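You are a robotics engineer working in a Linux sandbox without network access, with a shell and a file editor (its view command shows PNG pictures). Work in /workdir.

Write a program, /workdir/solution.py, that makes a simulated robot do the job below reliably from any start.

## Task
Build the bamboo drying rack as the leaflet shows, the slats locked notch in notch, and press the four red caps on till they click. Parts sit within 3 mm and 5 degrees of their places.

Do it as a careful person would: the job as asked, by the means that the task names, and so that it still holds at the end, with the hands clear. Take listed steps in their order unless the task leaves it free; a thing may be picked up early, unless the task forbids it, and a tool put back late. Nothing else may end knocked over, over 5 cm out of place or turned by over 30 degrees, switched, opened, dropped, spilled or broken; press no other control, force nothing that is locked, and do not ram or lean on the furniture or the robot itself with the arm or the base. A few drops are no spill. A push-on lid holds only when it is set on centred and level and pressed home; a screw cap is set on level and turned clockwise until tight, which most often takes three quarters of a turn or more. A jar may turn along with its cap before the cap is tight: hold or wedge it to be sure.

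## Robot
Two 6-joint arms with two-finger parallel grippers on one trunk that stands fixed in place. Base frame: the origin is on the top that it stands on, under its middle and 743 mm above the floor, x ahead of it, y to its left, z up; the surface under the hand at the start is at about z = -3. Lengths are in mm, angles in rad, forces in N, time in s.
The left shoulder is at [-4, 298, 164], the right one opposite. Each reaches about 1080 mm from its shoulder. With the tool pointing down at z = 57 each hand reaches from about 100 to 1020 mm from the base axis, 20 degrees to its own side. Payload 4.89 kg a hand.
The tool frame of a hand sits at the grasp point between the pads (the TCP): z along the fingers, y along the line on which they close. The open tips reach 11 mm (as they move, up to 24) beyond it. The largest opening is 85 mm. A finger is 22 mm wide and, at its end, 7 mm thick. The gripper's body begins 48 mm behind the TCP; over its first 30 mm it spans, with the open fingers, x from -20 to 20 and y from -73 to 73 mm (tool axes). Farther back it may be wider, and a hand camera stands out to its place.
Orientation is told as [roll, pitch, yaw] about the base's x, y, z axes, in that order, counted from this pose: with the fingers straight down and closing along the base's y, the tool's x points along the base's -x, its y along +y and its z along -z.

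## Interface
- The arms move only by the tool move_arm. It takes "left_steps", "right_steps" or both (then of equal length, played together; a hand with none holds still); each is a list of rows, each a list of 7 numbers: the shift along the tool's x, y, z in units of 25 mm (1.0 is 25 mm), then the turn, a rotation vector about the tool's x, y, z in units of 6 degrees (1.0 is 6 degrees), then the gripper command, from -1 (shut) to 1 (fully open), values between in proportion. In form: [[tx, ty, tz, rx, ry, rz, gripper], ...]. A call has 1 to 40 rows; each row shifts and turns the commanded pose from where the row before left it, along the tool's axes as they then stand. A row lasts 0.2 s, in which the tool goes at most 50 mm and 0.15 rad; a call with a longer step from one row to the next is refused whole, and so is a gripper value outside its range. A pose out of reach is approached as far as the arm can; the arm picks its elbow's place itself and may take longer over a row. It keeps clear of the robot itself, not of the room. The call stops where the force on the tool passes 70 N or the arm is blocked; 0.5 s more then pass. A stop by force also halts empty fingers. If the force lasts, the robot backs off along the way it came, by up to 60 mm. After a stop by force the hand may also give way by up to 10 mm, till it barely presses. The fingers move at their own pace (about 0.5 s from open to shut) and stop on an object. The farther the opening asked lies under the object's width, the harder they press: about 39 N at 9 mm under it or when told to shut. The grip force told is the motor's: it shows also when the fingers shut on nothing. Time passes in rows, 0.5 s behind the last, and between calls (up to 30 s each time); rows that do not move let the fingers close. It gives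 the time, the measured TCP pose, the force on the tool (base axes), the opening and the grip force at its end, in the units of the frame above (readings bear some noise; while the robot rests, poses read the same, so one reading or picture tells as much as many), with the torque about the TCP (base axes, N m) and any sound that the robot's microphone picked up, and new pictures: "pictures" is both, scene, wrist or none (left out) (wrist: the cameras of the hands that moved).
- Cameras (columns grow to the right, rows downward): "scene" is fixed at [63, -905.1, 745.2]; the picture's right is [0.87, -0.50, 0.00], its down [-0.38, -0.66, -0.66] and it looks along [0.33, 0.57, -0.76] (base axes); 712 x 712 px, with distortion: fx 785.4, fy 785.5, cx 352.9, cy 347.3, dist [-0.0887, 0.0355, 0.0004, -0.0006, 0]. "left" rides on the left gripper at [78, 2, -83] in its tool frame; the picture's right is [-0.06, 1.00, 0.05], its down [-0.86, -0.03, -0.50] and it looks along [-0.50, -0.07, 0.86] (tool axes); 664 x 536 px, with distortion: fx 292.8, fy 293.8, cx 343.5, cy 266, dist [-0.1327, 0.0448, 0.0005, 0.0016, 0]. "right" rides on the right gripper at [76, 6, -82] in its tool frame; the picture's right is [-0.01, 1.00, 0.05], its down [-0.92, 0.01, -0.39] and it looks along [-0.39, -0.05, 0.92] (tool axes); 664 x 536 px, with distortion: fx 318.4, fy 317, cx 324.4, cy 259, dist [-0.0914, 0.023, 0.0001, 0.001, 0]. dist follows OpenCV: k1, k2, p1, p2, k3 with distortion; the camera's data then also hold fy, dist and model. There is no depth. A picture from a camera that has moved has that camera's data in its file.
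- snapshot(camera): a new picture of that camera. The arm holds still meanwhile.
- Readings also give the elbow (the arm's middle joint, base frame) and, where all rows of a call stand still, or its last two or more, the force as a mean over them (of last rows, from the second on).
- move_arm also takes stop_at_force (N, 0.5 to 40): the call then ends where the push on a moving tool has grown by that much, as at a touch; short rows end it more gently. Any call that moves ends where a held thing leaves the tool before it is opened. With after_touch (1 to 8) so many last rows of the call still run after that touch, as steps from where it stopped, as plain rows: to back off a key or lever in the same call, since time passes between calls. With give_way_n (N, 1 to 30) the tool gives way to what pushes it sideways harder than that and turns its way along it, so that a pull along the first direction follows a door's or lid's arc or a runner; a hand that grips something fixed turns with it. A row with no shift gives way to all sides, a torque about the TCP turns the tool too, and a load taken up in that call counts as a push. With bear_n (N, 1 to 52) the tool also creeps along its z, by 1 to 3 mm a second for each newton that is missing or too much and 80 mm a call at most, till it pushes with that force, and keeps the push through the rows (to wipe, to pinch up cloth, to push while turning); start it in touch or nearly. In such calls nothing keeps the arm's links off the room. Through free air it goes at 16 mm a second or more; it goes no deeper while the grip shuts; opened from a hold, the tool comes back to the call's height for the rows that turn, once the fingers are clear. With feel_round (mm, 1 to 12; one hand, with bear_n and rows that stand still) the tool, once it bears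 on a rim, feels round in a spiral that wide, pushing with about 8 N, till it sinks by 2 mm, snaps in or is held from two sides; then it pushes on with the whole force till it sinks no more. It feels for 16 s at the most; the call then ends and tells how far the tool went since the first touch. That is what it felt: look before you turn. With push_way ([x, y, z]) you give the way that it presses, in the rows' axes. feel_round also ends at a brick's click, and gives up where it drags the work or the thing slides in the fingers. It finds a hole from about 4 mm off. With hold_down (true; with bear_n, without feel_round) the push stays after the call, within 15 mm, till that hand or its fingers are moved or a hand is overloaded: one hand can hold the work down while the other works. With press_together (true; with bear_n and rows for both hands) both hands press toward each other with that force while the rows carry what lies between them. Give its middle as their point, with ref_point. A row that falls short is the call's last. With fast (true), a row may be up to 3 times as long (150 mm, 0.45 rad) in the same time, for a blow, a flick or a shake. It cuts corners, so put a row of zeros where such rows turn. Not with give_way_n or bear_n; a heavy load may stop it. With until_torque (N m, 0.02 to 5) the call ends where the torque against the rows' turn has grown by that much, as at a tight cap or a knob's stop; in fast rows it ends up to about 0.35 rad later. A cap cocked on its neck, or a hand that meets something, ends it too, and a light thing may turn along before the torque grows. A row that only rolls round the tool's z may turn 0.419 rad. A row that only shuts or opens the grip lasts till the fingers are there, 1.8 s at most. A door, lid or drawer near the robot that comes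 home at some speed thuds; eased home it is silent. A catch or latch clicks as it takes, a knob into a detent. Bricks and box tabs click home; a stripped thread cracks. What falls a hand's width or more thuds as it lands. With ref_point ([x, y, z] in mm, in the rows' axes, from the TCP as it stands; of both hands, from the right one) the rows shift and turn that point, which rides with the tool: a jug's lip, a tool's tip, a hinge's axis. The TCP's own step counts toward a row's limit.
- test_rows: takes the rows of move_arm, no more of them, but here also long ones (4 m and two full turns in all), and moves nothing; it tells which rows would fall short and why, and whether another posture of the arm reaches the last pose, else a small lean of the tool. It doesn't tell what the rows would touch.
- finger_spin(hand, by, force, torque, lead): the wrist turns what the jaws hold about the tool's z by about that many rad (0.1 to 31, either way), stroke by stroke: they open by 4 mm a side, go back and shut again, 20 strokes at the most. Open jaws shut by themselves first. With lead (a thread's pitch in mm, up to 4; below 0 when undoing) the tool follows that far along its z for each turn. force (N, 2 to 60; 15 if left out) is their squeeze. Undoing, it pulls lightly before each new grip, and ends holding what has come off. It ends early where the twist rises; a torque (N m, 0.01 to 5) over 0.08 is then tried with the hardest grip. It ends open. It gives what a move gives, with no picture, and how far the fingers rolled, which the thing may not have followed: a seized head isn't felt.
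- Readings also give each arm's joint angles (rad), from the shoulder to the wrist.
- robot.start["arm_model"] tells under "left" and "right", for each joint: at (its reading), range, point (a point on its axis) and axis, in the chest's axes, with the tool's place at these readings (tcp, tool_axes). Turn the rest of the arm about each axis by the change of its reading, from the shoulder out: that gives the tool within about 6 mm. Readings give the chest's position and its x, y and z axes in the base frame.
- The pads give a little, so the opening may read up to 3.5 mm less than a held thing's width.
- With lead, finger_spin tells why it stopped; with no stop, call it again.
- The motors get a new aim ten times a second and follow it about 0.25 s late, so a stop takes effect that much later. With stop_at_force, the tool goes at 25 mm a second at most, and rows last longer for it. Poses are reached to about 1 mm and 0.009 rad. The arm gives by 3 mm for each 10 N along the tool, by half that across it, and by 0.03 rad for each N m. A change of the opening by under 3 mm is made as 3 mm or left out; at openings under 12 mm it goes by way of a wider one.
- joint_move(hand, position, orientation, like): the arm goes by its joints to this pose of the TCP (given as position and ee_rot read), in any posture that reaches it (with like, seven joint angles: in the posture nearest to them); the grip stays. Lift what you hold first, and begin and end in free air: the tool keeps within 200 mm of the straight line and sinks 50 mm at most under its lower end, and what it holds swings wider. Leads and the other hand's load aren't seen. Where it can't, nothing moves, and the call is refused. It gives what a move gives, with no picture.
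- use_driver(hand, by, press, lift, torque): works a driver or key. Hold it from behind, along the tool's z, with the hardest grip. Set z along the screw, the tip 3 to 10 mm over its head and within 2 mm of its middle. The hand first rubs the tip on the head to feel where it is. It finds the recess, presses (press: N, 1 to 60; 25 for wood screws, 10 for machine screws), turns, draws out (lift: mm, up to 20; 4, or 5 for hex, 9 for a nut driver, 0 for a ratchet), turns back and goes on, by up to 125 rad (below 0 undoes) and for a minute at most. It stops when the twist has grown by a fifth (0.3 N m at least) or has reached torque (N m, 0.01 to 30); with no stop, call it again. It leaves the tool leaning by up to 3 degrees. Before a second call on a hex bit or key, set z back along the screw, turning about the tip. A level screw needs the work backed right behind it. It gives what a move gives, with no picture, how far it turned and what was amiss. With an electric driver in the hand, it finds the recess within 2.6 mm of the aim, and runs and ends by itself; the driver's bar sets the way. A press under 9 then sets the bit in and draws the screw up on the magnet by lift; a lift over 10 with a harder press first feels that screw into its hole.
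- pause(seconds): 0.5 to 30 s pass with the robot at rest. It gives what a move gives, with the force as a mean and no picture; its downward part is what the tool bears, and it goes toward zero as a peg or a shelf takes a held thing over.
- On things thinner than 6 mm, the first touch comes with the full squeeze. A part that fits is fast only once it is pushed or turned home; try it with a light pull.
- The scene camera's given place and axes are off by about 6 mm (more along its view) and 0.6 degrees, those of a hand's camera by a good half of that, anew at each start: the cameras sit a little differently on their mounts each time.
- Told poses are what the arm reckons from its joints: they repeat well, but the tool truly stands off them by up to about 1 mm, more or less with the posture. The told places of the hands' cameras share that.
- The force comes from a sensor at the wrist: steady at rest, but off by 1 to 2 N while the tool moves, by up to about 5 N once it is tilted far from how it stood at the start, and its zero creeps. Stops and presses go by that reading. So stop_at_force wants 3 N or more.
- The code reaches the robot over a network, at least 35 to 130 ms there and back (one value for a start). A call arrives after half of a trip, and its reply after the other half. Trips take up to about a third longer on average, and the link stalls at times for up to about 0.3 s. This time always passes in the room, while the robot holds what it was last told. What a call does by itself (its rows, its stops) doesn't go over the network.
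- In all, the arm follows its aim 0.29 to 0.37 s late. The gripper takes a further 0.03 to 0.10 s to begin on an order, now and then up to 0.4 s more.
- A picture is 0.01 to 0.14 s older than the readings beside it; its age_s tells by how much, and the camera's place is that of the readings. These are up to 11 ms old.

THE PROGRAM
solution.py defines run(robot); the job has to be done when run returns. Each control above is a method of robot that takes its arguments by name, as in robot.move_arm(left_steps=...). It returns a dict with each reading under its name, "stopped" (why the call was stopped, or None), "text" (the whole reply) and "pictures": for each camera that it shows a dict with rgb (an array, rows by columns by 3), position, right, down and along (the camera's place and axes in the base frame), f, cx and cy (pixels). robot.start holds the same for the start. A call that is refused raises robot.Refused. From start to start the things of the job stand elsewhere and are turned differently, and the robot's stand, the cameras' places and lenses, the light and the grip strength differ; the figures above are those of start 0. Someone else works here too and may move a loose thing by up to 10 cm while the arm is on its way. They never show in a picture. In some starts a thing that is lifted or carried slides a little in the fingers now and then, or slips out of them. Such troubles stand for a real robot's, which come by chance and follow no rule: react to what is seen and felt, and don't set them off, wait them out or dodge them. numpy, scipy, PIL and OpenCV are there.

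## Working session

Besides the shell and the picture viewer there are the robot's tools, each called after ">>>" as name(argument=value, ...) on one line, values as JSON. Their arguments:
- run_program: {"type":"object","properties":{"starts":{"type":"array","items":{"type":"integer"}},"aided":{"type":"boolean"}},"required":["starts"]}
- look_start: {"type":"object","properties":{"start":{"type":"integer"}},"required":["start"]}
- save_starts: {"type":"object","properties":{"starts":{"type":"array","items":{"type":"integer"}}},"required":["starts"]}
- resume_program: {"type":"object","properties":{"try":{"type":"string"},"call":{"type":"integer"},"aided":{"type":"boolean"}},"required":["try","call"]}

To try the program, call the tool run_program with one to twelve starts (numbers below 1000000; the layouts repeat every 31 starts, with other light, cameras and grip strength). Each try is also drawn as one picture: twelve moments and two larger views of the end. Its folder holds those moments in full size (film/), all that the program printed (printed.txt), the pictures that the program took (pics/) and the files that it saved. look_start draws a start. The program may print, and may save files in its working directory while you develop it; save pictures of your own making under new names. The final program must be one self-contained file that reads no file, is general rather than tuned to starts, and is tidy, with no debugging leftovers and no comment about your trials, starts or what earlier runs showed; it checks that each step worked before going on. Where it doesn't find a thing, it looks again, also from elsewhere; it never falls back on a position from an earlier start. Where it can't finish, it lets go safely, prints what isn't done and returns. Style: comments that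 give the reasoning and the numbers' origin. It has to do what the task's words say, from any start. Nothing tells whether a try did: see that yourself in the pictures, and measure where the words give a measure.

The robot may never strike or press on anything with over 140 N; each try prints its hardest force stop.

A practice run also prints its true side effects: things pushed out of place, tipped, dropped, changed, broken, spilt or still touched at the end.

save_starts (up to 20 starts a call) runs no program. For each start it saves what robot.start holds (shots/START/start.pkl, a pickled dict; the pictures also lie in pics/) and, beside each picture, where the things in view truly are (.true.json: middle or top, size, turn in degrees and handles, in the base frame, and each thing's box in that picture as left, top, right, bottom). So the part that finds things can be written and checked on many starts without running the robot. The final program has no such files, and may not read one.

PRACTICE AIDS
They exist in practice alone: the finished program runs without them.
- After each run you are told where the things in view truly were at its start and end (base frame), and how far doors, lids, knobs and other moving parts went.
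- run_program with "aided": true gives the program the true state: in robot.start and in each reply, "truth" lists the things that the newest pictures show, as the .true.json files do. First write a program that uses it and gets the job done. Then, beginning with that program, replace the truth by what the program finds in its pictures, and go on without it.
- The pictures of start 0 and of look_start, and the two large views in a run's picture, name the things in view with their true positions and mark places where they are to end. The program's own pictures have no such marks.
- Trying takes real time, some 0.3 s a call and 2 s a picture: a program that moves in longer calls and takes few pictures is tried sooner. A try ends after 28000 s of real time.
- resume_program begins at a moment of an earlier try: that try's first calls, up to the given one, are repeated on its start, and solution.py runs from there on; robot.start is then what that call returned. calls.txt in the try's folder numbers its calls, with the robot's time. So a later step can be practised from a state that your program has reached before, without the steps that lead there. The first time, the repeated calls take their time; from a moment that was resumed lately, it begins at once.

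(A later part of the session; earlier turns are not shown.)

View /workdir/v/m.png

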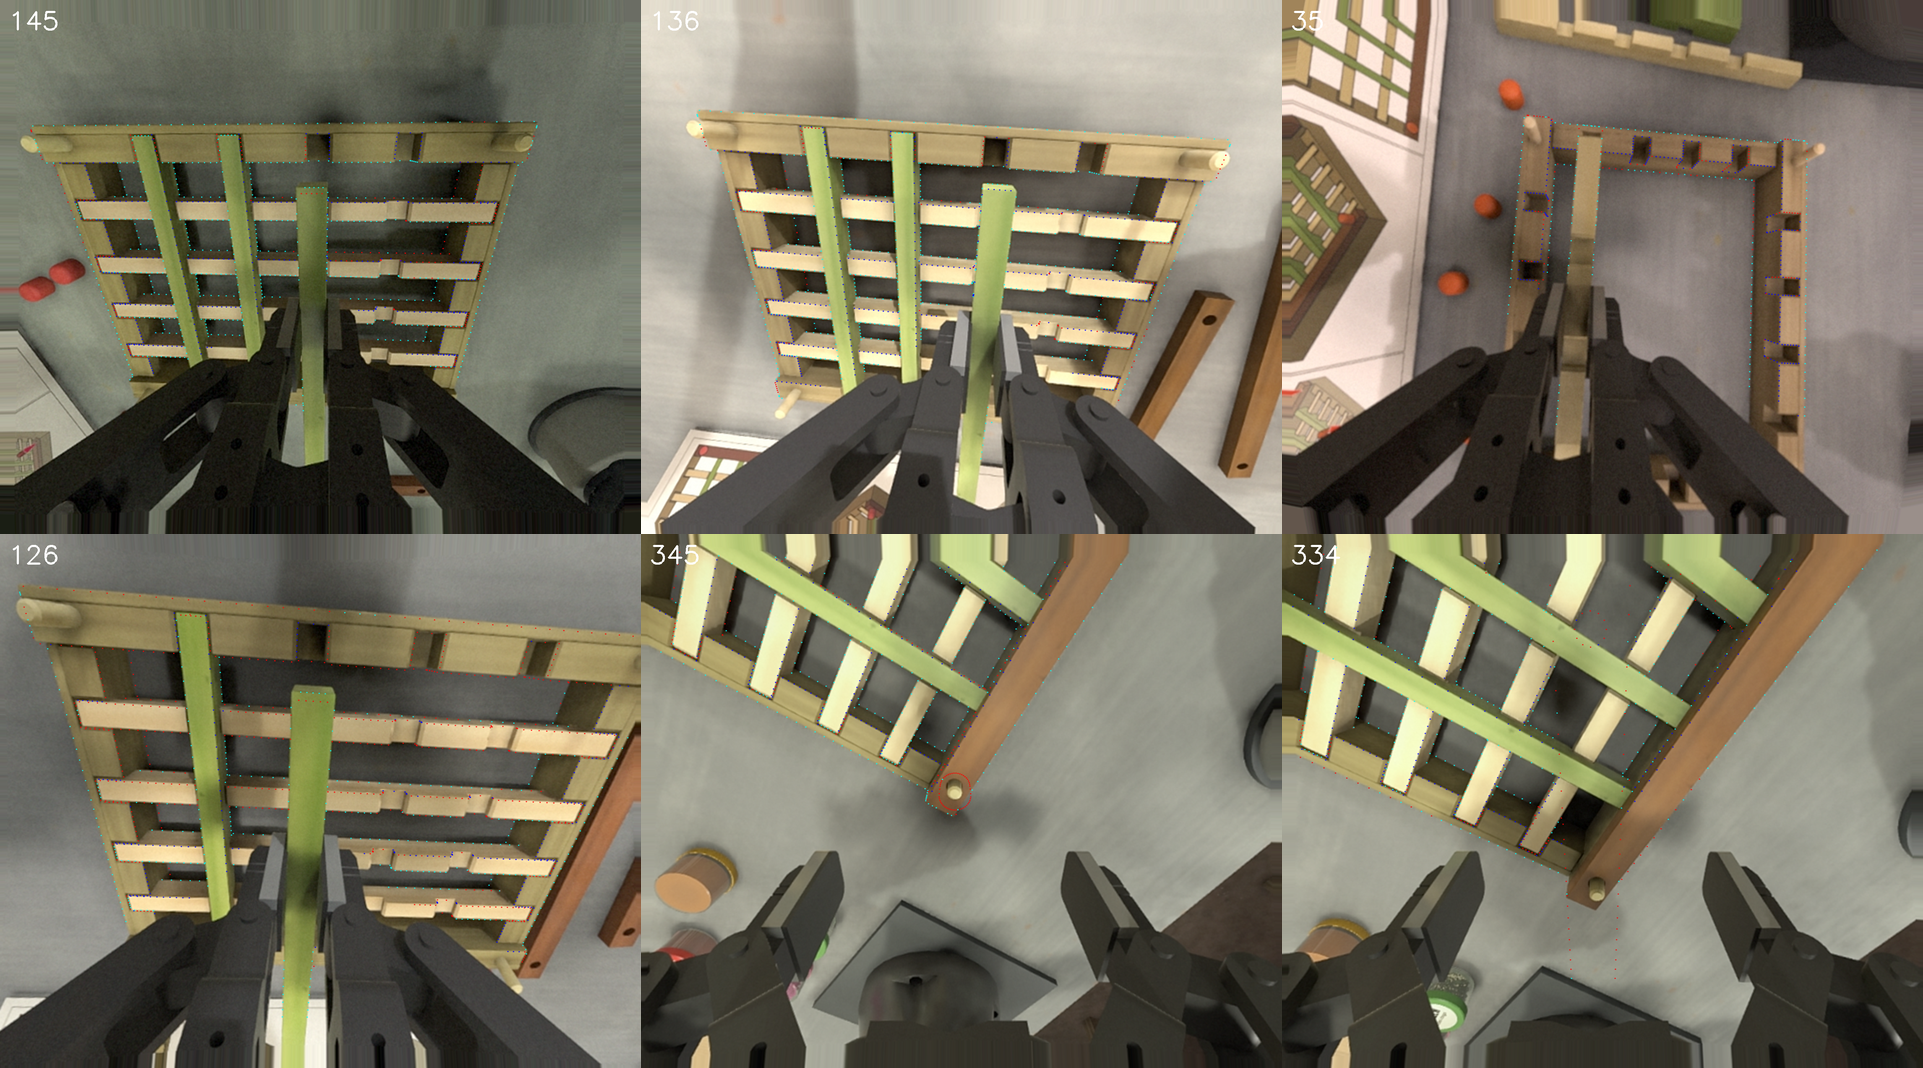

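```bash
cd /workdir && ls -la . src dev runs | head -100 && cat build.sh && cat src/a_geometry.py
```

```text
.:
total 92
drwxr-xr-x  9 agent agent  4096 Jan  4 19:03 .
drwxr-xr-x 22 root  root   4096 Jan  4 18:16 ..
-rwxr-xr-x  1 agent agent   327 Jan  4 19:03 build.sh
drwxr-xr-x  2 agent agent  4096 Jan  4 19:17 dev
drwxr-xr-x  2 agent agent  4096 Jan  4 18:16 pics
drwxr-xr-x 42 agent agent  4096 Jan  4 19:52 runs
drwxr-xr-x 34 agent agent  4096 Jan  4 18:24 shots
-rw-r--r--  1 agent agent 51407 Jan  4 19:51 solution.py
drwxr-xr-x  2 agent agent  4096 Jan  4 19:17 src
drwxr-xr-x  3 agent agent  4096 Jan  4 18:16 start0
drwxr-xr-x  2 agent agent  4096 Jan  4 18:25 v

dev:
total 156
drwxr-xr-x 2 agent agent  4096 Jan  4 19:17 .
drwxr-xr-x 9 agent agent  4096 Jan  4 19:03 ..
-rw-r--r-- 1 agent agent  1225 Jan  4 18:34 base.py
-rw-r--r-- 1 agent agent  2630 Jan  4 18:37 collect.py
-rw-r--r-- 1 agent agent  2362 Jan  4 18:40 colours.py
-rw-r--r-- 1 agent agent  1888 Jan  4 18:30 explore1.py
-rw-r--r-- 1 agent agent  1242 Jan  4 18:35 jt.py
-rw-r--r-- 1 agent agent  1466 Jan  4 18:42 lib.py
-rw-r--r-- 1 agent agent   706 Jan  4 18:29 mont.py
-rw-r--r-- 1 agent agent  1311 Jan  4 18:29 ortho.py
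-rw-r--r-- 1 agent agent  1586 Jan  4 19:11 rec.py
-rw-r--r-- 1 agent agent   799 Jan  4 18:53 t1.py
-rw-r--r-- 1 agent agent  1519 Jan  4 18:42 t2.py
-rw-r--r-- 1 agent agent   159 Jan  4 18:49 t3.py
-rw-r--r-- 1 agent agent  1095 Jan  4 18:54 t4.py
-rw-r--r-- 1 agent agent   933 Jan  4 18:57 t5.py
-rw-r--r-- 1 agent agent   654 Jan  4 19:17 t6.py
-rw-r--r-- 1 agent agent 84852 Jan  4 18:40 truth.pkl
-rw-r--r-- 1 agent agent  1108 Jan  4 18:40 truth.py

runs:
total 168
drwxr-xr-x 42 agent agent 4096 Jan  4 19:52 .
drwxr-xr-x  9 agent agent 4096 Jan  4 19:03 ..
drwxr-xr-x  4 agent agent 4096 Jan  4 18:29 003_start0
drwxr-xr-x  4 agent agent 4096 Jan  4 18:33 004_start0
drwxr-xr-x  4 agent agent 4096 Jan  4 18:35 005_start0
drwxr-xr-x  4 agent agent 4096 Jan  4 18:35 005_start3
drwxr-xr-x  4 agent agent 4096 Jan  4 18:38 006_start13
drwxr-xr-x  4 agent agent 4096 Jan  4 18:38 006_start15
drwxr-xr-x  4 agent agent 4096 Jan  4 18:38 006_start24
drwxr-xr-x  4 agent agent 4096 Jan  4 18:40 007_start62
drwxr-xr-x  4 agent agent 4096 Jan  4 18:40 007_start63
drwxr-xr-x  4 agent agent 4096 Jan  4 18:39 007_start68
drwxr-xr-x  4 agent agent 4096 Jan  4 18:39 007_start70
drwxr-xr-x  4 agent agent 4096 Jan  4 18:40 007_start71
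drwxr-xr-x  4 agent agent 4096 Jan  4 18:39 007_start79
drwxr-xr-x  4 agent agent 4096 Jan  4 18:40 007_start82
drwxr-xr-x  4 agent agent 4096 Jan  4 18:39 007_start83
drwxr-xr-x  4 agent agent 4096 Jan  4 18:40 007_start88
drwxr-xr-x  4 agent agent 4096 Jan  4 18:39 007_start90
drwxr-xr-x  4 agent agent 4096 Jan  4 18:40 007_start91
drwxr-xr-x  4 agent agent 4096 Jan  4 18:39 007_start92
drwxr-xr-x  4 agent agent 4096 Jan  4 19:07 008_start1
drwxr-xr-x  4 agent agent 4096 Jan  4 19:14 009_start1
drwxr-xr-x  4 agent agent 4096 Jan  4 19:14 009_start2
drwxr-xr-x  4 agent agent 4096 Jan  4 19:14 009_start4
drwxr-xr-x  4 agent agent 4096 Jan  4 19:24 010_start1
drwxr-xr-x  4 agent agent 4096 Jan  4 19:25 010_start2
drwxr-xr-x  4 agent agent 4096 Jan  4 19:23 010_start4
drwxr-xr-x  4 agent agent 4096 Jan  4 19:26 010_start5
drwxr-xr-x  4 agent agent 4096 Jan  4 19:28 011_start2
drwxr-xr-x  4 agent agent 4096 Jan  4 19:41 012_start1
drwxr-xr-x  4 agent agent 4096 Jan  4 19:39 012_start2
drwxr-xr-x  4 agent agent 4096 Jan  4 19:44 012_start4
drwxr-xr-x  4 agent agent 4096 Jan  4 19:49 012_start5
drwxr-xr-x  4 agent agent 4096 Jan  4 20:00 013_start0
drwxr-xr-x  4 agent agent 4096 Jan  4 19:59 013_start10
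drwxr-xr-x  4 agent agent 4096 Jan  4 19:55 013_start13
drwxr-xr-x  4 agent agent 4096 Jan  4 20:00 013_start3
drwxr-xr-x  4 agent agent 4096 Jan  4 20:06 013_start6
drwxr-xr-x  4 agent agent 4096 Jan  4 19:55 013_start7
drwxr-xr-x  4 agent agent 4096 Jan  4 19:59 013_start8
drwxr-xr-x  4 agent agent 4096 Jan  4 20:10 013_start9

src:
total 64
drwxr-xr-x 2 agent agent  4096 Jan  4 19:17 .
drwxr-xr-x 9 agent agent  4096 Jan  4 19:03 ..
-rw-r--r-- 1 agent agent  7512 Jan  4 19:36 a_geometry.py
-rw-r--r-- 1 agent agent 19018 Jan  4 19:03 b_vision.py
-rw-r--r-- 1 agent agent  7282 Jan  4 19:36 c_arm.py
-rw-r--r-- 1 agent agent 15698 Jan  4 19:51 d_job.py
-rw-r--r-- 1 agent agent  1887 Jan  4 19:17 z_dev.py
#!/bin/bash
cd /workdir
if [ "$1" = final ]; then for f in src/[a-y]_*.py; do grep -v '#DEV' $f; echo; echo; done | sed -e :a -e '/^\n*$/{$d;N;ba' -e '}' > solution.py
else for f in src/[a-z]_*.py; do cat $f; echo; echo; done > solution.py; fi
python3 -c "import ast;ast.parse(open('solution.py').read())" && wc -l solution.py
import itertools

import cv2
import numpy as np
from scipy.spatial.transform import Rotation

# ------------------------------------------------------------------ poses
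# A pose is a 4 x 4 matrix; lengths are in mm, angles in rad.

UP = np.array([0.0, 0.0, 1.0])


def shift(x=0.0, y=0.0, z=0.0):
    pose = np.eye(4)
    pose[:3, 3] = x, y, z
    return pose


def turn(x=0.0, y=0.0, z=0.0):
    pose = np.eye(4)
    pose[:3, :3] = cv2.Rodrigues(np.array([x, y, z], float))[0]
    return pose


def turn_about(point, x=0.0, y=0.0, z=0.0):
    return shift(*point) @ turn(x, y, z) @ shift(*np.negative(point))


def inverse(pose):
    return np.linalg.inv(pose)


def apply(pose, points):
    return np.asarray(points, float) @ pose[:3, :3].T + pose[:3, 3]


def rotvec(pose):
    return Rotation.from_matrix(pose[:3, :3]).as_rotvec()


def heading(pose):
    return np.arctan2(pose[1, 0], pose[0, 0])


def wrap(angle):
    return (angle + np.pi) % (2 * np.pi) - np.pi


def norm(vectors):
    return np.linalg.norm(vectors, axis=-1)


def flat(x, y, z, yaw):
    return shift(x, y, z) @ turn(z=yaw)


def corners(low, high):
    return np.array(list(itertools.product(*zip(low, high))), float)


DOWN = np.diag([-1.0, 1.0, -1.0, 1.0])  # the tool's axes at roll = pitch = yaw = 0


def tip_reach(opening):
    """How far the finger tips stand beyond the TCP: they swing on an arc, 11 mm open, 24 shut."""
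    return np.sqrt(57.5 ** 2 - (opening / 2 - 5.7) ** 2) - 33.4


# ------------------------------------------------------------------ the kit
# Sizes are those of a kit whose frame is 280 x 220 mm, measured on close pictures of the
# parts. A kit differs from it by one common factor, which the program measures.
# A part's origin is the middle of its underside; its x runs along its length.

SIZE = {"frame": (280, 220, 56), "long": (269, 12, 16), "short": (209, 12, 16),
        "rail": (280, 20, 12), "cap": (18, 18, 16)}
LONG_SEATS = (-60, -20, 20, 60)  # y of the pockets in the frame's short sides
SHORT_SEATS = (-75, -25, 25, 75)  # x of the pockets in its long sides
PEG_X, PEG_Y = 122, 100
SEAT_Z = {"long": 12, "short": 18, "rail": 34, "cap": 46}  # a seated part's underside
MOUTH_Z = {"long": 28, "short": 34, "rail": 56, "cap": 56}  # where it first meets its seat
NOTCH = 6.7  # half the width of a notch or pocket, to the middle of its chamfer


def teeth(half_length, notches):
    """The stretches of a bar that are left between its notches."""
    cuts = [-half_length] + [n + side * NOTCH for n in notches for side in (-1, 1)] + [half_length]
    return list(zip(cuts[::2], cuts[1::2]))


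def boxes_of(kind):
    """A part as a union of boxes, each a lower and an upper corner."""
    if kind == "frame":
        half = [[(-140, 90, 0), (140, 110, 18)], [(-140, 105, 0), (140, 110, 34)],
                [(120, -90, 0), (140, 90, 12)], [(135, -90, 0), (140, 90, 28)]]
        half += [[(a, 90, 0), (b, 105, 34)] for a, b in teeth(140, SHORT_SEATS)]
        half += [[(120, a, 0), (135, b, 28)] for a, b in teeth(90, LONG_SEATS)]
        half = np.array(half, float)
        return np.sort(np.concatenate([half, half * [-1, -1, 1]]), axis=1)
    x, y, z = np.array(SIZE[kind]) / [2, 2, 1]
    if kind == "long":
        return np.array([[(-x, -y, 0), (x, y, 11)]]
                        + [[(a, -y, 11), (b, y, z)] for a, b in teeth(x, SHORT_SEATS)])
    if kind == "short":
        return np.array([[(-x, -y, 5), (x, y, z)]]
                        + [[(a, -y, 0), (b, y, 5)] for a, b in teeth(x, LONG_SEATS)])
    return np.array([[(-x, -y, 0), (x, y, z)]])


def within(boxes, points):
    return ((points[:, None] > boxes[:, 0]) & (points[:, None] < boxes[:, 1])).all(2).any(1)


def ring(radius, z, count=24):
    angles = np.arange(count) * 2 * np.pi / count
    return np.c_[radius * np.cos(angles), radius * np.sin(angles), np.full(count, z)]


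def edges_of(kind):
    """Points on the part's convex edges, each with the normals of the two faces that meet there."""
    boxes, axes, found = boxes_of(kind), np.eye(3), []
    for index, box in enumerate(boxes):
        for along, i, j in itertools.product(range(3), (0, 1), (0, 1)):
            u, v = (along + 1) % 3, (along + 2) % 3
            first, second = axes[u] * (2 * i - 1), axes[v] * (2 * j - 1)
            low, high = box[:, along]
            points = np.zeros((int(np.sqrt(high - low) * 1.3 + (high - low) / 12), 3))
            points[:, along] = np.linspace(low + 2.05, high - 2.05, len(points))
            points[:, u], points[:, v] = box[i, u], box[j, v]
            bare = ~within(boxes[:index], points - 0.1 * (first + second))
            if kind != "frame" and along == 1:  # a notch's lips are bevelled, so they show no one edge
                bare &= abs(points[:, 0]) == SIZE[kind][0] / 2
            for probe in (first - second, second - first, first + second):
                bare &= ~within(boxes, points + 0.1 * probe)
            found += [(point, first, second) for point in points[bare]]
    if kind == "rail":
        for x, spoke in itertools.product((-PEG_X, PEG_X), ring(1, 0, 12)):
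            found.append((spoke * HOLE_RADIUS + [x, 0, SIZE[kind][2]], UP, -spoke))
    return np.array(found).transpose(1, 0, 2)


HOLE_RADIUS = 4.2
BOXES = {kind: boxes_of(kind) for kind in SIZE}
EDGES = {kind: edges_of(kind) for kind in SIZE}
CAP_SKIN = np.concatenate([ring(7.7, 0), ring(8.7, 1.5), ring(8.7, 13.8), ring(6.8, 16)])  # a bevelled drum


class Body:
    """A part of the kit, or the frame, at a pose."""

    def __init__(self, kind, pose, scale):
        self.kind, self.pose, self.scale = kind, pose, scale
        self.match = 0.0  # the share of its edges in view that the last fit found
        self.spread = np.full(6, np.inf)  # that fit's uncertainty, in the body's own axes

    @property
    def size(self):
        return np.array(SIZE[self.kind]) * self.scale

    @property
    def middle(self):
        return apply(self.pose, [0, 0, self.size[2] / 2])

    @property
    def ends(self):
        length, _, height = self.size
        return apply(self.pose, [[-length / 2, 0, height / 2], [length / 2, 0, height / 2]])

    def at(self, pose):
        return Body(self.kind, pose, self.scale)

    def place(self, points):
        return apply(self.pose, np.asarray(points) * self.scale)

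    def hulls(self):
        if self.kind == "cap":
            return [self.place(CAP_SKIN)]
        hulls = [corners(*box) for box in BOXES[self.kind]]
        if self.kind == "frame":
            hulls += [corners((x - 4, y - 4, 34), (x + 4, y + 4, 56))
                      for x in (-PEG_X, PEG_X) for y in (-PEG_Y, PEG_Y)]
        return [self.place(hull) for hull in hulls]

    def hides(self, eye, points):
        """Which points this body hides from the eye (the slab test of rays against boxes)."""
        local = inverse(self.pose)
        eye, points = apply(local, eye) / self.scale, apply(local, points) / self.scale
        boxes = BOXES[self.kind] + np.array([[0.15], [-0.15]])  # so that no edge hides itself
        reach = (boxes - eye)[None] / (points - eye + 1e-9)[:, None, None]
        enter, leave = reach.min(2).max(2), reach.max(2).min(2)
        return ((enter < leave) & (enter < 1) & (leave > 0)).any(1)



    def overlaps(self, other):
        """Does the other's middle lie in this body's footprint, so that they can't both be there?"""
        return bool((abs(apply(inverse(self.pose), other.middle)[:2]) < self.size[:2] / 2 + [6, 5]).all())
```

```bash
cd /workdir && cat src/b_vision.py
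```

```text
# ------------------------------------------------------------------ pictures

def ramp(values, zero, one):
    return np.clip((values - zero) / (one - zero), 0, 1)


def hand_hulls(opening):
    """The gripper as convex pieces in the tool's frame: its palm, and per side a pad, the finger
    behind it and two links."""
    y, z = opening / 2, tip_reach(opening)
    side = [corners((-11, y, z - 38), (11, y + 7.5, z)),
            np.r_[corners((-8, y + 3, z - 19), (8, y + 12, z - 8)),
                  corners((-14, y + 1, z - 52), (14, y + 16, z - 38))],
            np.r_[corners((-19.5, y + 2, z - 50), (19.5, y + 13, z - 39)),
                  corners((-19.5, 8, -76), (19.5, 19, -72))],
            np.r_[corners((-14, y + 8, z - 52), (14, y + 16, z - 39)),
                  corners((-14, 30, -85), (14, 70, 2 * z - 98))]]
    return side + [hull * [1, -1, 1] for hull in side] + [corners((-37, -35, -72), (37, 35, -59))]


class Picture:
    """A hand camera's picture, freed of lens distortion, with its colours told from the table's."""

    BORDER = 50  # px added all round, to keep what the undistortion pushes outward

    def __init__(self, data, hand, tool, opening, mount_error):
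        self.hand, self.tool = hand, tool
        self.told = np.eye(4)
        self.told[:3] = np.c_[data["right"], data["down"], data["along"], data["position"]]
        self.told[:3, :3] = Rotation.from_matrix(self.told[:3, :3]).as_matrix()
        self.pose = self.told @ mount_error
        self.focal = np.array([data["f"], data.get("fy", data["f"])])
        self.centre = np.array([data["cx"], data["cy"]]) + self.BORDER
        lens, pinhole = np.diag([*self.focal, 1]), np.diag([*self.focal, 1])
        lens[:2, 2], pinhole[:2, 2] = self.centre - self.BORDER, self.centre
        raw = np.asarray(data["rgb"], np.float32)
        rows, columns = raw.shape[:2]
        u, v = cv2.initUndistortRectifyMap(
            lens, np.array(data.get("dist", np.zeros(5)), float), None, pinhole,
            (columns + 2 * self.BORDER, rows + 2 * self.BORDER), cv2.CV_32FC1)
        self.rgb = cv2.remap(raw, u, v, cv2.INTER_CUBIC, borderMode=cv2.BORDER_REPLICATE).clip(0, 255)
        self.clear = (u > 2) & (u < columns - 3) & (v > 2) & (v < rows - 3)
        self.clear &= ~self.cover([apply(tool, hull) for hull in hand_hulls(opening)], 3)

        # Logarithms of channel ratios stay the same in light and shade. The grey table fills most
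        # of any picture, so their commonest value is the table's and stands for "no colour".
        soft = cv2.GaussianBlur(self.rgb, (0, 0), 0.8)
        red, green, blue = np.log(soft + 8).transpose(2, 0, 1)
        chroma = np.dstack([red - green, (red + green) / 2 - blue])
        sample = chroma[self.clear][::11]
        grey = np.median(sample, axis=0)
        for radius in (0.2, 0.12, 0.08, 0.06, 0.06):
            gap = norm(sample - grey)
            grey = sample[gap <= max(radius, gap.min())].mean(0)
        self.redness, self.yellowness = (chroma - grey).transpose(2, 0, 1)
        self.glare = soft[..., :2].min(2) > 235  # pale slats in full light lose their colour
        # Brightness and two colour differences, for finding edges.
        self.channels = self.rgb @ np.float32([[0.3, 1.5, 0.6], [0.6, -1.5, 0.6], [0.1, 0, -1.2]])

    @property
    def eye(self):
        return self.pose[:3, 3]

    def project(self, points):
        local = (points - self.eye) @ self.pose[:3, :3]
        return local[..., :2] / np.maximum(local[..., 2:], 5) * self.focal + self.centre

    def cover(self, hulls, margin=0):
        """The pixels that these convex pieces cover."""
        mask = np.zeros(self.rgb.shape[:2], np.uint8)
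        for hull in hulls:
            cv2.fillConvexPoly(mask, cv2.convexHull(self.project(hull).round().astype(np.int32)), 1)
        return cv2.dilate(mask, np.ones((2 * margin + 1,) * 2, np.uint8)) > 0

    def likeness(self, kind):
        """0 to 1 for each pixel: has it this kind's colour? The limits lie in the gaps between the
        kinds' rednesses: green -0.2 to -0.05, bare bamboo 0 to 0.2, rails 0.25 to 0.5, caps over 0.55."""
        red, yellow = self.redness, self.yellowness
        if kind == "cap":
            return ramp(red, 0.42, 0.6)
        if kind == "rail":
            return ramp(red - 0.2 * np.maximum(yellow, 0), 0.07, 0.17) * ramp(red, 0.7, 0.55)
        if kind == "short":
            return ramp(yellow, 0.15, 0.35) * ramp(red, 0.01, -0.05)
        bamboo = ramp(yellow, 0.08, 0.22) * ramp(red, -0.06, -0.01) * ramp(red, 0.32, 0.22)
        return np.maximum(bamboo, self.glare) if kind == "long" else bamboo

    @staticmethod
    def sample(image, pixels):
        pixels = np.float32(pixels)
        return cv2.remap(np.float32(image), pixels[..., 0], pixels[..., 1], cv2.INTER_LINEAR)


# ------------------------------------------------------------------ fitting a body to its edges

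def outline(body, picture, others):
    """The body's edge points in view, their outward normals in the picture, and which of them
    stand against the background (the rest have more of the body behind them)."""
    if body.kind == "cap":
        skin = body.place(CAP_SKIN)
        skin = skin[cv2.convexHull(np.float32(picture.project(skin)), returnPoints=False)[:, 0]]
        steps = np.roll(skin, -1, axis=0) - skin
        points = np.concatenate([skin + share * steps for share in (0.25, 0.75)])
        along, outward = np.tile(steps / norm(steps)[:, None], (2, 1)), points - body.middle
        outward /= norm(outward)[:, None]
        against = np.ones(len(points), bool)
    else:
        points, first, second = EDGES[body.kind]
        points, first, second = body.place(points), *(n @ body.pose[:3, :3].T for n in (first, second))
        sight = picture.eye - points
        facing = np.array([(normal * sight).sum(1) > 0 for normal in (first, second)])
        keep = facing.any(0)
        keep[keep] = ~body.hides(picture.eye, points[keep])
        points, along, outward = points[keep], np.cross(first, second)[keep], (first + second)[keep]
        behind = points + outward + (points - picture.eye) * 3
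        against = ~facing.all(0)[keep] & ~body.hides(picture.eye, behind + outward * 3)
    pixels = picture.project(points)
    normals = (picture.project(points + 0.1 * along) - pixels)[:, ::-1] * [1, -1]
    stretch = norm(normals) * 10 * norm(points - picture.eye) / picture.focal[0]
    normals /= norm(normals)[:, None] + 1e-12
    normals *= np.where(((picture.project(points + 0.1 * outward) - pixels) * normals).sum(1) < 0, -1, 1)[:, None]
    flanks = pixels[:, None] + normals[:, None] * np.array([[-2.5], [2.5]])
    keep = stretch > 0.3  # an edge seen end on has no direction
    if len(points):
        keep &= picture.sample(picture.clear, flanks).min(1) > 0.99
    for other in others:
        keep &= ~other.hides(picture.eye, points) & ~other.hides(picture.eye, points + 1.5 * outward)
    return points[keep], normals[keep], against[keep]


def find_edges(picture, pixels, normals, reach, likeness=None):
    """How far along its normal each edge truly lies (px), and whether one was found there.

    With a likeness map it is the place where the body's colour ends, which is coarse but can't be
    mistaken; without, it is the nearest sharp step in brightness or colour, to a tenth of a pixel."""
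    offsets = np.arange(-reach - 3, reach + 3.25, 0.5)
    line = pixels[:, None] + normals[:, None] * offsets[:, None]
    sideways = (normals[:, ::-1] * [1, -1])[:, None]
    image = picture.channels if likeness is None else likeness
    profile = sum(picture.sample(image, line + k * sideways) for k in (-2, -1, 0, 1, 2)) / 5
    if likeness is None:
        step = norm(profile[:, 7:-5] - profile[:, 5:-7] + 0.5 * (profile[:, 8:-4] - profile[:, 4:-8]))
        step /= profile[..., 0].mean(1, keepdims=True) + 25
        least = 0.06  # about three times the grain
    else:
        sums = np.cumsum(profile, axis=1)
        step = (sums[:, 5:-7] + sums[:, 6:-6] - sums[:, :-12] - sums[:, 11:-1]) / 5
        least = 0.25
    offsets = offsets[6:-6]
    step = step * (picture.sample(picture.clear, line[:, 6:-6]) > 0.99)
    peaks = (step[:, 1:-1] >= step[:, :-2]) & (step[:, 1:-1] > step[:, 2:])
    best = (step[:, 1:-1] * peaks / (1 + (offsets[1:-1] / reach) ** 2)).argmax(1) + 1
    rows = np.arange(len(best))
    before, here, after = (step[rows, best + k] for k in (-1, 0, 1))
    between = np.clip(0.5 * (after - before) / np.maximum(2 * here - before - after, 1e-6), -1, 1)
    return offsets[best] + 0.5 * between, peaks[rows, best - 1] & (here > least)


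def edge_equations(body, picture, others, reach, by_colour):
    """Edge points, the px that each moves per mm of its shift, the px it should move, and if found."""
    points, normals, against = outline(body, picture, others)
    if by_colour:
        points, normals = points[against], normals[against]
    if not len(points):
        return points, points, np.zeros(0), np.zeros(0, bool)
    pixels = picture.project(points)
    slopes = np.stack([((picture.project(points + 0.01 * axis) - pixels) * normals).sum(1) * 100
                       for axis in np.eye(3)], axis=1)
    likeness = picture.likeness(body.kind) if by_colour else None
    return points, slopes, *find_edges(picture, pixels, normals, reach, likeness)


def twist_slopes(pose, points, slopes):
    """The px that the points move per shift along, and turn about, the axes of a pose."""
    return np.c_[slopes @ pose[:3, :3], np.cross(points - pose[:3, 3], slopes) @ pose[:3, :3]]


def twist(six):
    return shift(*six[:3]) @ turn(*six[3:6])


def untwist(pose):
    return np.r_[pose[:3, 3], rotvec(pose)]


EDGE_NOISE = 1.0  # px; well over one point's scatter, since points along an edge err together


def solve(slopes, misses, found, reach, so_far, slack):
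    """One robust least-squares step, with each unknown tied to its first value by its slack."""
    step = np.zeros(len(slack))
    for width in reach * np.array([2, 1, 0.5, 0.3, 0.2, 0.2]):
        weights = found / (1 + ((misses - slopes @ step) / width) ** 2) ** 2 / EDGE_NOISE ** 2
        normal = slopes.T @ (slopes * weights[:, None]) + np.diag(slack ** -2.0)
        step = np.linalg.solve(normal, slopes.T @ (weights * misses) - so_far / slack ** 2)
    return step, np.sqrt(np.diag(np.linalg.inv(normal)))


def fit(body, pictures, slack, others=(), reach=8, scale_slack=1e-6, riders=()):
    """The body moved onto its edges in the pictures, searching from `reach` px down to 2.

    Others may hide it. Riders, whose poses are given in the body's axes, lend it their edges."""
    first, body, slack = body, body.at(body.pose), np.r_[slack, scale_slack]
    rounds = [(r, True) for r in (40, 24, 16, 8, 8, 4) if r <= reach] + [(3, False), (2, False), (2, False)]
    for reach, by_colour in rounds:
        group = [body] + [rider.at(body.pose @ rider.pose) for rider in riders]
        equations = [edge_equations(member, picture, [*others, *(m for m in group if m is not member)], reach, by_colour)
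                     for picture in pictures for member in group]
        points, slopes, misses, found = (np.concatenate(column) for column in zip(*equations))
        growth = ((points - body.pose[:3, 3]) * slopes).sum(1) / body.scale
        slopes = np.c_[twist_slopes(body.pose, points, slopes), growth]
        so_far = np.r_[untwist(inverse(first.pose) @ body.pose), body.scale - first.scale]
        trust = 0.3 if by_colour else 1.0  # colour edges are the coarser ones
        step, spread = solve(slopes, misses, found * trust, reach, so_far, slack)
        body.pose, body.scale = body.pose @ twist(step), body.scale + step[6]
    hits = found & (abs(misses - slopes @ step) < 1.0)
    body.match, body.spread = hits.sum() / max(len(hits), 20), spread[:6]
    return body


def calibrate(frame, pictures, mount_errors, height_slack):
    """Fit the frame's pose and size, and the cameras' true places on the hands, to several views.

    The slacks are the robot's stated errors: a camera is told about 3 mm and 0.35 degrees off, and
    the arm reckons its own pose up to 1 mm off, differently in each posture."""
    hands, first = sorted({picture.hand for picture in pictures}), frame
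    frame, postures = frame.at(frame.pose), np.zeros((len(pictures), 6))
    mounts = np.array([untwist(mount_errors[hand]) for hand in hands])
    slack = np.r_[30, 30, height_slack, 0.001, 0.001, 0.2, 0.05, [3, 3, 3, 0.007, 0.007, 0.007] * len(hands),
                  [0.4, 0.4, 0.4, 0.001, 0.001, 0.001] * len(pictures)]
    for reach, by_colour in ((16, True), (8, True), (6, True), (3, False), (3, False), (2, False), (2, False)):
        blocks = []
        for index, picture in enumerate(pictures):
            points, slopes, misses, found = edge_equations(frame, picture, (), reach, by_colour)
            block = np.zeros((len(points), len(slack)))
            block[:, :6] = twist_slopes(frame.pose, points, slopes)
            block[:, 6] = ((points - frame.pose[:3, 3]) * slopes).sum(1) / frame.scale
            for column in (7 + 6 * hands.index(picture.hand), 7 + 6 * (len(hands) + index)):
                block[:, column:column + 6] = -twist_slopes(picture.pose, points, slopes)
            blocks.append((block, misses, found))
        slopes, misses, found = (np.concatenate(column) for column in zip(*blocks))
        so_far = np.r_[untwist(inverse(first.pose) @ frame.pose), frame.scale - first.scale,
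                       mounts.ravel(), postures.ravel()]
        step, spread = solve(slopes, misses, found, reach, so_far, slack)
        frame.pose, frame.scale = frame.pose @ twist(step), frame.scale + step[6]
        mounts += step[7:].reshape(-1, 6)[:len(hands)]
        postures += step[7:].reshape(-1, 6)[len(hands):]
        for picture, posture in zip(pictures, postures):
            picture.pose = picture.told @ twist(mounts[hands.index(picture.hand)] + posture)
    frame.match = np.mean(found & (abs(misses - slopes @ step) < 1.0))
    frame.spread = spread[:6]
    frame.postures = postures  #DEV
    return frame, {hand: twist(mount) for hand, mount in zip(hands, mounts)}


# ------------------------------------------------------------------ finding bodies

CELL = 2.0  # mm; the grid of the top-down maps


def top_down(picture, image, centre, radius, z, yaw=0.0):
    """The image as seen from straight above on the plane z; index [i, j] runs along the turned x, y."""
    steps = np.arange(-int(radius / CELL), int(radius / CELL) + 1) * CELL
    plane = inverse(picture.pose) @ flat(*centre, z, yaw) @ shift(steps[0], steps[0])
    camera = np.diag([*picture.focal, 1])
    camera[:2, 2] = picture.centre
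    homography = camera @ (plane[:3, [1, 0, 3]] * [CELL, CELL, 1])
    return cv2.warpPerspective(image, homography, (len(steps),) * 2,
                               flags=cv2.INTER_LINEAR | cv2.WARP_INVERSE_MAP), steps


def patch_sum(view, length, width):
    """The sum of a top-down map over a rectangle round each cell, and the rectangle's cell count."""
    cells = [int(round((side / CELL - 1) / 2)) * 2 + 1 for side in (width, length)]
    return cv2.boxFilter(view, -1, cells, normalize=False, borderType=cv2.BORDER_CONSTANT), np.prod(cells)


def band_mean(view, outer, inner):
    """The mean of a top-down map between two rectangles round each cell."""
    (a, many), (b, few) = patch_sum(view, *outer), patch_sum(view, *inner)
    return (a - b) / (many - few)


def votes(picture, kind, known=()):
    """+1 where the picture shows this kind's colour, -1 where it doesn't, 0 where it can't tell."""
    open_view = picture.clear & ~picture.cover([hull for body in known for hull in body.hulls()], 1)
    return np.float32((2 * picture.likeness(kind) - 1) * open_view)


def find_frame(picture, table, scales):
    """The likeliest place of the frame: a ring of bamboo colour with none just outside it."""
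    image, best = votes(picture, "frame"), (-np.inf, None)
    for yaw in np.radians(np.arange(0, 180, 3)):
        view, steps = top_down(picture, image, picture.eye[:2], 420, table + 25, yaw)
        for scale in scales:
            outer = np.array(SIZE["frame"][:2]) * scale
            score = band_mean(view, outer, outer - 40 * scale) - 0.5 * band_mean(view, outer + 24, outer + 4)
            i, j = np.unravel_index(score.argmax(), score.shape)
            if score[i, j] > best[0]:
                pose = flat(*picture.eye[:2], table, yaw) @ shift(steps[i], steps[j])
                best = score[i, j], Body("frame", pose, scale)
    return best




def surround_score(view, length, width, height):
    """Per cell: the vote over a part's footprint there, less half of that round it. The band round
    it leaves room for the part's side, which shows in a slanting view."""
    inside, cells = patch_sum(view, length, width)
    near = np.array([length, width]) + 0.6 * height
    return inside / cells - 0.5 * band_mean(view, near + 12, near)


def guesses(picture, kind, level, scale, known=()):
    """Places where a part of this kind may lie on the plane z = level, the likeliest first."""
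    length, width, height = np.array(SIZE[kind]) * scale
    image, along = votes(picture, kind, known), picture.pose[:3, 2]
    depth = picture.eye[2] - level
    centre = picture.eye[:2] + along[:2] / along[2] * depth
    if kind == "cap":
        length = width = 0.75 * width  # the square within its circle
    peaks = []
    for yaw in np.radians(np.arange(0, 1 if kind == "cap" else 180, 1.5)):
        view, steps = top_down(picture, image, centre, 0.9 * depth + 100, level + 0.65 * height, yaw)
        score = surround_score(view, length, width, height)
        for i, j in np.argwhere((score > 0.65) & (score >= cv2.dilate(score, np.ones((9, 7))))):
            peaks.append((score[i, j], flat(*centre, level, yaw) @ shift(steps[i], steps[j])))
    found = []
    for score, pose in sorted(peaks, key=lambda peak: -peak[0]):
        body = Body(kind, pose, scale)
        body.score = score  #DEV
        if not any(other.overlaps(body) for other in found):
            found.append(body)
    return found


def colour_share(body, picture, others=()):
    """How much of the body's image has its colour, how much of a rim round it has, and how much
    of the body is in view."""
    skin = np.concatenate(body.hulls())
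    if (((skin - picture.eye) @ picture.pose[:3, 2]) < 20).all():
        return 0.0, 0.0, 0.0
    area = picture.cover(body.hulls())
    open_view = picture.clear & ~picture.cover([hull for other in others for hull in other.hulls()])
    rim = picture.cover(body.hulls(), 7) & ~picture.cover(body.hulls(), 3) & open_view
    likeness, seen = picture.likeness(body.kind), area & open_view
    if seen.sum() < 20 or not rim.any():
        return 0.0, 0.0, 0.0
    spine = picture.project(np.linspace(*body.ends, 21))
    return likeness[seen].mean(), likeness[rim].mean(), picture.sample(open_view, spine[None]).mean()
```

```bash
cd /workdir && cat src/c_arm.py src/z_dev.py
```

```text
# ------------------------------------------------------------------ the arms

OPEN = 85.0
ROW_SHIFT, ROW_TURN, MOST_ROWS = 25.0, np.radians(6), 40  # the units and the limit of move_arm
WRIST_OFFSET = 133.0  # the arm model puts the wrist this far to the side of the first joint
WRIST = (0, 0, -242)  # where the last two joints' axes meet, in the tool's frame
WRIST_ROOM = 250.0  # nearer to its own base than this, a low wrist meets the upper arm
LANE = 305.0  # x along which parts travel: half a rail (150) clear of the arms' bases (155)
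STILL = 3  # rows of 0.2 s in which the arm, some 0.35 s late, comes to rest


class Trouble(Exception):
    """A step didn't work; the text says what was seen or felt."""


def upright(x, y, z, yaw):
    """A tool pose with the fingers straight down."""
    return flat(x, y, z, yaw) @ DOWN


def at_height(pose, z):
    return shift(z=z - pose[2, 3]) @ pose


class Arm:
    """One arm with its gripper and camera, moved by poses in the base frame."""

    def __init__(self, robot, hand):
        self.robot, self.hand, self.reply = robot, hand, robot.start
        self.side = 1 if hand == "left" else -1
        self.base = np.add(robot.start["arm_model"][hand]["point"][0], robot.start["chest position"])[:2]
        self.aim = self.tool  # the commanded pose, from which the next row counts
        self.asked = OPEN
        self.mount_error = np.eye(4)
        self.mount = inverse(self.tool) @ self.picture().told  # the camera in the tool's frame

    def reading(self, name):
        return np.array(self.reply[f"{self.hand}_{name}"], float)

    @property
    def tool(self):
        pose = shift(*self.reading("position"))
        pose[:3, :3] = Rotation.from_euler("xyz", self.reading("ee_rot")).as_matrix()
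        return pose @ DOWN

    @property
    def opening(self):
        return float(self.reading("gripper_width").clip(0, OPEN))

    def picture(self):
        return Picture(self.reply["pictures"][self.hand], self.hand, self.tool, self.opening, self.mount_error)

    def easy_yaw(self, pose):
        """The yaw at which the last joint stands in the middle of its range, at this pose's place."""
        dx, dy = apply(pose, WRIST)[:2] - self.base
        return np.arctan2(dy, dx) + self.side * np.arcsin(min(1, WRIST_OFFSET / np.hypot(dx, dy)))

    def wrist_turn(self, pose):
        return wrap(heading(pose @ DOWN) - self.easy_yaw(pose))

    def yaw(self, pose):
        """A pose's yaw, counted so that going from one to another never passes the last joint's end."""
        return self.easy_yaw(pose) + self.wrist_turn(pose)

    def path(self, start, goals, pace, turn_pace):
        """Poses along straight lines through the goals, at most so many mm and rad apart."""
        poses = [start]
        for goal in goals:
            start = poses[-1]
            yaws = self.yaw(start), self.yaw(goal)
            leans = [turn(z=-yaw) @ turn(*rotvec(pose)) for yaw, pose in zip(yaws, (start, goal))]
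            way, swing, lean = goal[:3, 3] - start[:3, 3], yaws[1] - yaws[0], rotvec(leans[0].T @ leans[1])
            count = int(np.ceil(max(norm(way) / pace, (abs(swing) + norm(lean)) / turn_pace) - 1e-6))
            poses += [shift(*start[:3, 3] + share * way) @ turn(z=yaws[0] + share * swing) @ leans[0] @ turn(*share * lean)
                      for share in np.arange(1, count + 1) / max(count, 1)]
        return poses

    def route(self, goal, load=np.eye(4)):
        """Waypoints to a goal: up, along the lane and down. `load` is the carried part's pose in the tool.

        The lane runs as near the robot as its own body allows, which keeps hand and load off the
        leaflets at the back of the table."""
        z = max(self.aim[2, 3], goal[2, 3])
        start, end = at_height(self.aim, z), at_height(goal, z)
        if norm((end - start)[:2, 3]) < 130 and abs(self.yaw(end) - self.yaw(start)) < 0.5:
            return [start, end, goal]
        straight, bends = self.path(start, [end], 85, 0.42), []
        for pose, yaw in zip(straight, np.linspace(self.yaw(start), self.yaw(end), len(straight))):
            pose = shift(x=LANE - (pose @ load)[0, 3]) @ pose
            dx, dy = apply(pose, WRIST)[:2] - self.base
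            pose = shift(x=max(0, np.sqrt(max(0, WRIST_ROOM ** 2 - dy ** 2)) - dx)) @ pose
            wrist_turn = yaw - self.easy_yaw(pose)
            bends.append(turn_about(pose[:3, 3], z=np.clip(wrist_turn, -2.9, 2.9) - wrist_turn) @ pose)
        return [start, *bends, end, goal]

    def rows(self, poses):
        units = np.repeat([ROW_SHIFT, ROW_TURN], 3)
        steps = [untwist(inverse(a) @ b) / units for a, b in zip(poses, poses[1:])]
        return {f"{self.hand}_steps": [[*step.tolist(), float(2 * self.asked / OPEN - 1)] for step in steps]}

    def can_follow(self, goals):
        poses = self.path(self.aim, goals, 150, 0.8) + [goals[-1]]
        return "short" not in self.robot.test_rows(**self.rows(poses[:MOST_ROWS + 1]))["text"]

    def move(self, goals=(), pace=45.0, still=0, **options):
        """Go through the goals at `pace` mm a row. Gives why the arm stopped early, if it did."""
        poses = self.path(self.aim, goals, pace, 0.14)
        poses += poses[-1:] * max(still, 2 - len(poses))
        pictures = options.pop("pictures", "none")
        while len(poses) > 1:
            now, poses = poses[:MOST_ROWS + 1], poses[MOST_ROWS:]
            self.reply = self.robot.move_arm(**self.rows(now), **options,
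                                             pictures="none" if len(poses) > 1 else pictures)
            self.aim = now[-1]
            if self.reply["stopped"] or "bear_n" in options:
                self.aim = self.tool
                return self.reply["stopped"]
        return None

    def go(self, *goals, **options):
        """A move through free air, where any stop is trouble."""
        for _ in range(2):
            stopped = self.move(goals, **options)
            if stopped:
                raise Trouble(f"the {self.hand} arm stopped: {stopped}")
            miss = untwist(inverse(self.tool) @ self.aim)
            if norm(miss[:3]) < 3 and norm(miss[3:]) < 0.03:
                return
            # After a touch or a press the commanded pose is known only roughly; free air shows it.
            goals, self.aim = [self.aim], self.tool
        raise Trouble(f"the {self.hand} arm fell short")

    def look(self, *goals, **options):
        self.go(*goals, still=STILL, pictures="wrist", **options)
        return self.picture()

    def grip(self, opening):
        self.asked = float(np.clip(opening, 0, OPEN))
        self.move(still=STILL)

    def feel(self, goal, force, pace=1.0):
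        """Creep to the goal unless something pushes back that hard. At 1 mm a row the arm's delay
        carries it on by under 2 mm, which adds about 5 N."""
        return self.move([goal], pace=pace, still=2, stop_at_force=force)

    def viewpoint(self, x, y, z, yaw, slant):
        """The tool pose that puts the camera at x, y, z, looking `slant` off the plumb line toward `yaw`."""
        along = self.mount[:3, 2]
        pose = turn(z=yaw) @ turn(y=np.arctan2(-along[0], along[2]) - slant) @ DOWN
        return shift(*np.array([x, y, z]) - (pose @ self.mount)[:3, 3]) @ pose
import pickle, time
MR = np.array([1, 1, 1, 1e3, 1e3, 1e3])
REC = []
def say(*things):
    def f(t):
        if isinstance(t, (float, np.floating)): return '%.2f' % t
        if isinstance(t, np.ndarray): return '[' + ' '.join('%.1f' % v for v in t.ravel()) + ']'
        if isinstance(t, tuple): return '(' + ' '.join(map(f, t)) + ')'
        return str(t)
    line = ' '.join(['#%d' % (REC[0].n if REC else 0), *map(f, things)])
    if REC and REC[0].file: REC[0].lines.append(line)
    else: print(line)
def dump(picture, bodies):
    if REC: REC[0].put(('fit', getattr(picture, 'n', REC[0].n), picture.hand, picture.pose, [(b.kind, b.pose, b.scale) for b in bodies]))
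class Recorder:
    def __init__(s, robot):
        s.robot, s.start, s.Refused, s.n = robot, robot.start, robot.Refused, 0
        REC[:] = [s]; s.lines = []; s.t0 = time.time(); s.file = None if type(robot).__name__ == 'Replay' else open('rec.pkl', 'wb'); s.put(('call', 0, 'start', {}, robot.start))
    def close(s):
        say('real time', time.time() - s.t0, 'cpu', time.process_time())
        if s.file: s.file.close(); open('say.txt', 'w').write('\n'.join(s.lines) + '\n')
    def put(s, x):
        if s.file: pickle.dump(x, s.file); s.file.flush()
    def __getattr__(s, name):
        def call(**k):
            r = getattr(s.robot, name)(**k); s.n += 1
            q = dict(r); q['pictures'] = {c: {a: b for a, b in p.items() if a != 'rgb'} for c, p in (r.get('pictures') or {}).items()}
            s.put(('call', s.n, name, k, q))
            if name != 'test_rows':
                extra = [l for l in r['text'].split('\n') if not l.startswith(('t:', 'left', 'right', 'chest', 'stops so')) and 'pics/' not in l]
                if extra and not ('stop_at_force' in k and len(extra) == 1 and 'changed by as much' in extra[0]): say('   !', r.get('t'), extra)
            return r
        return call
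```

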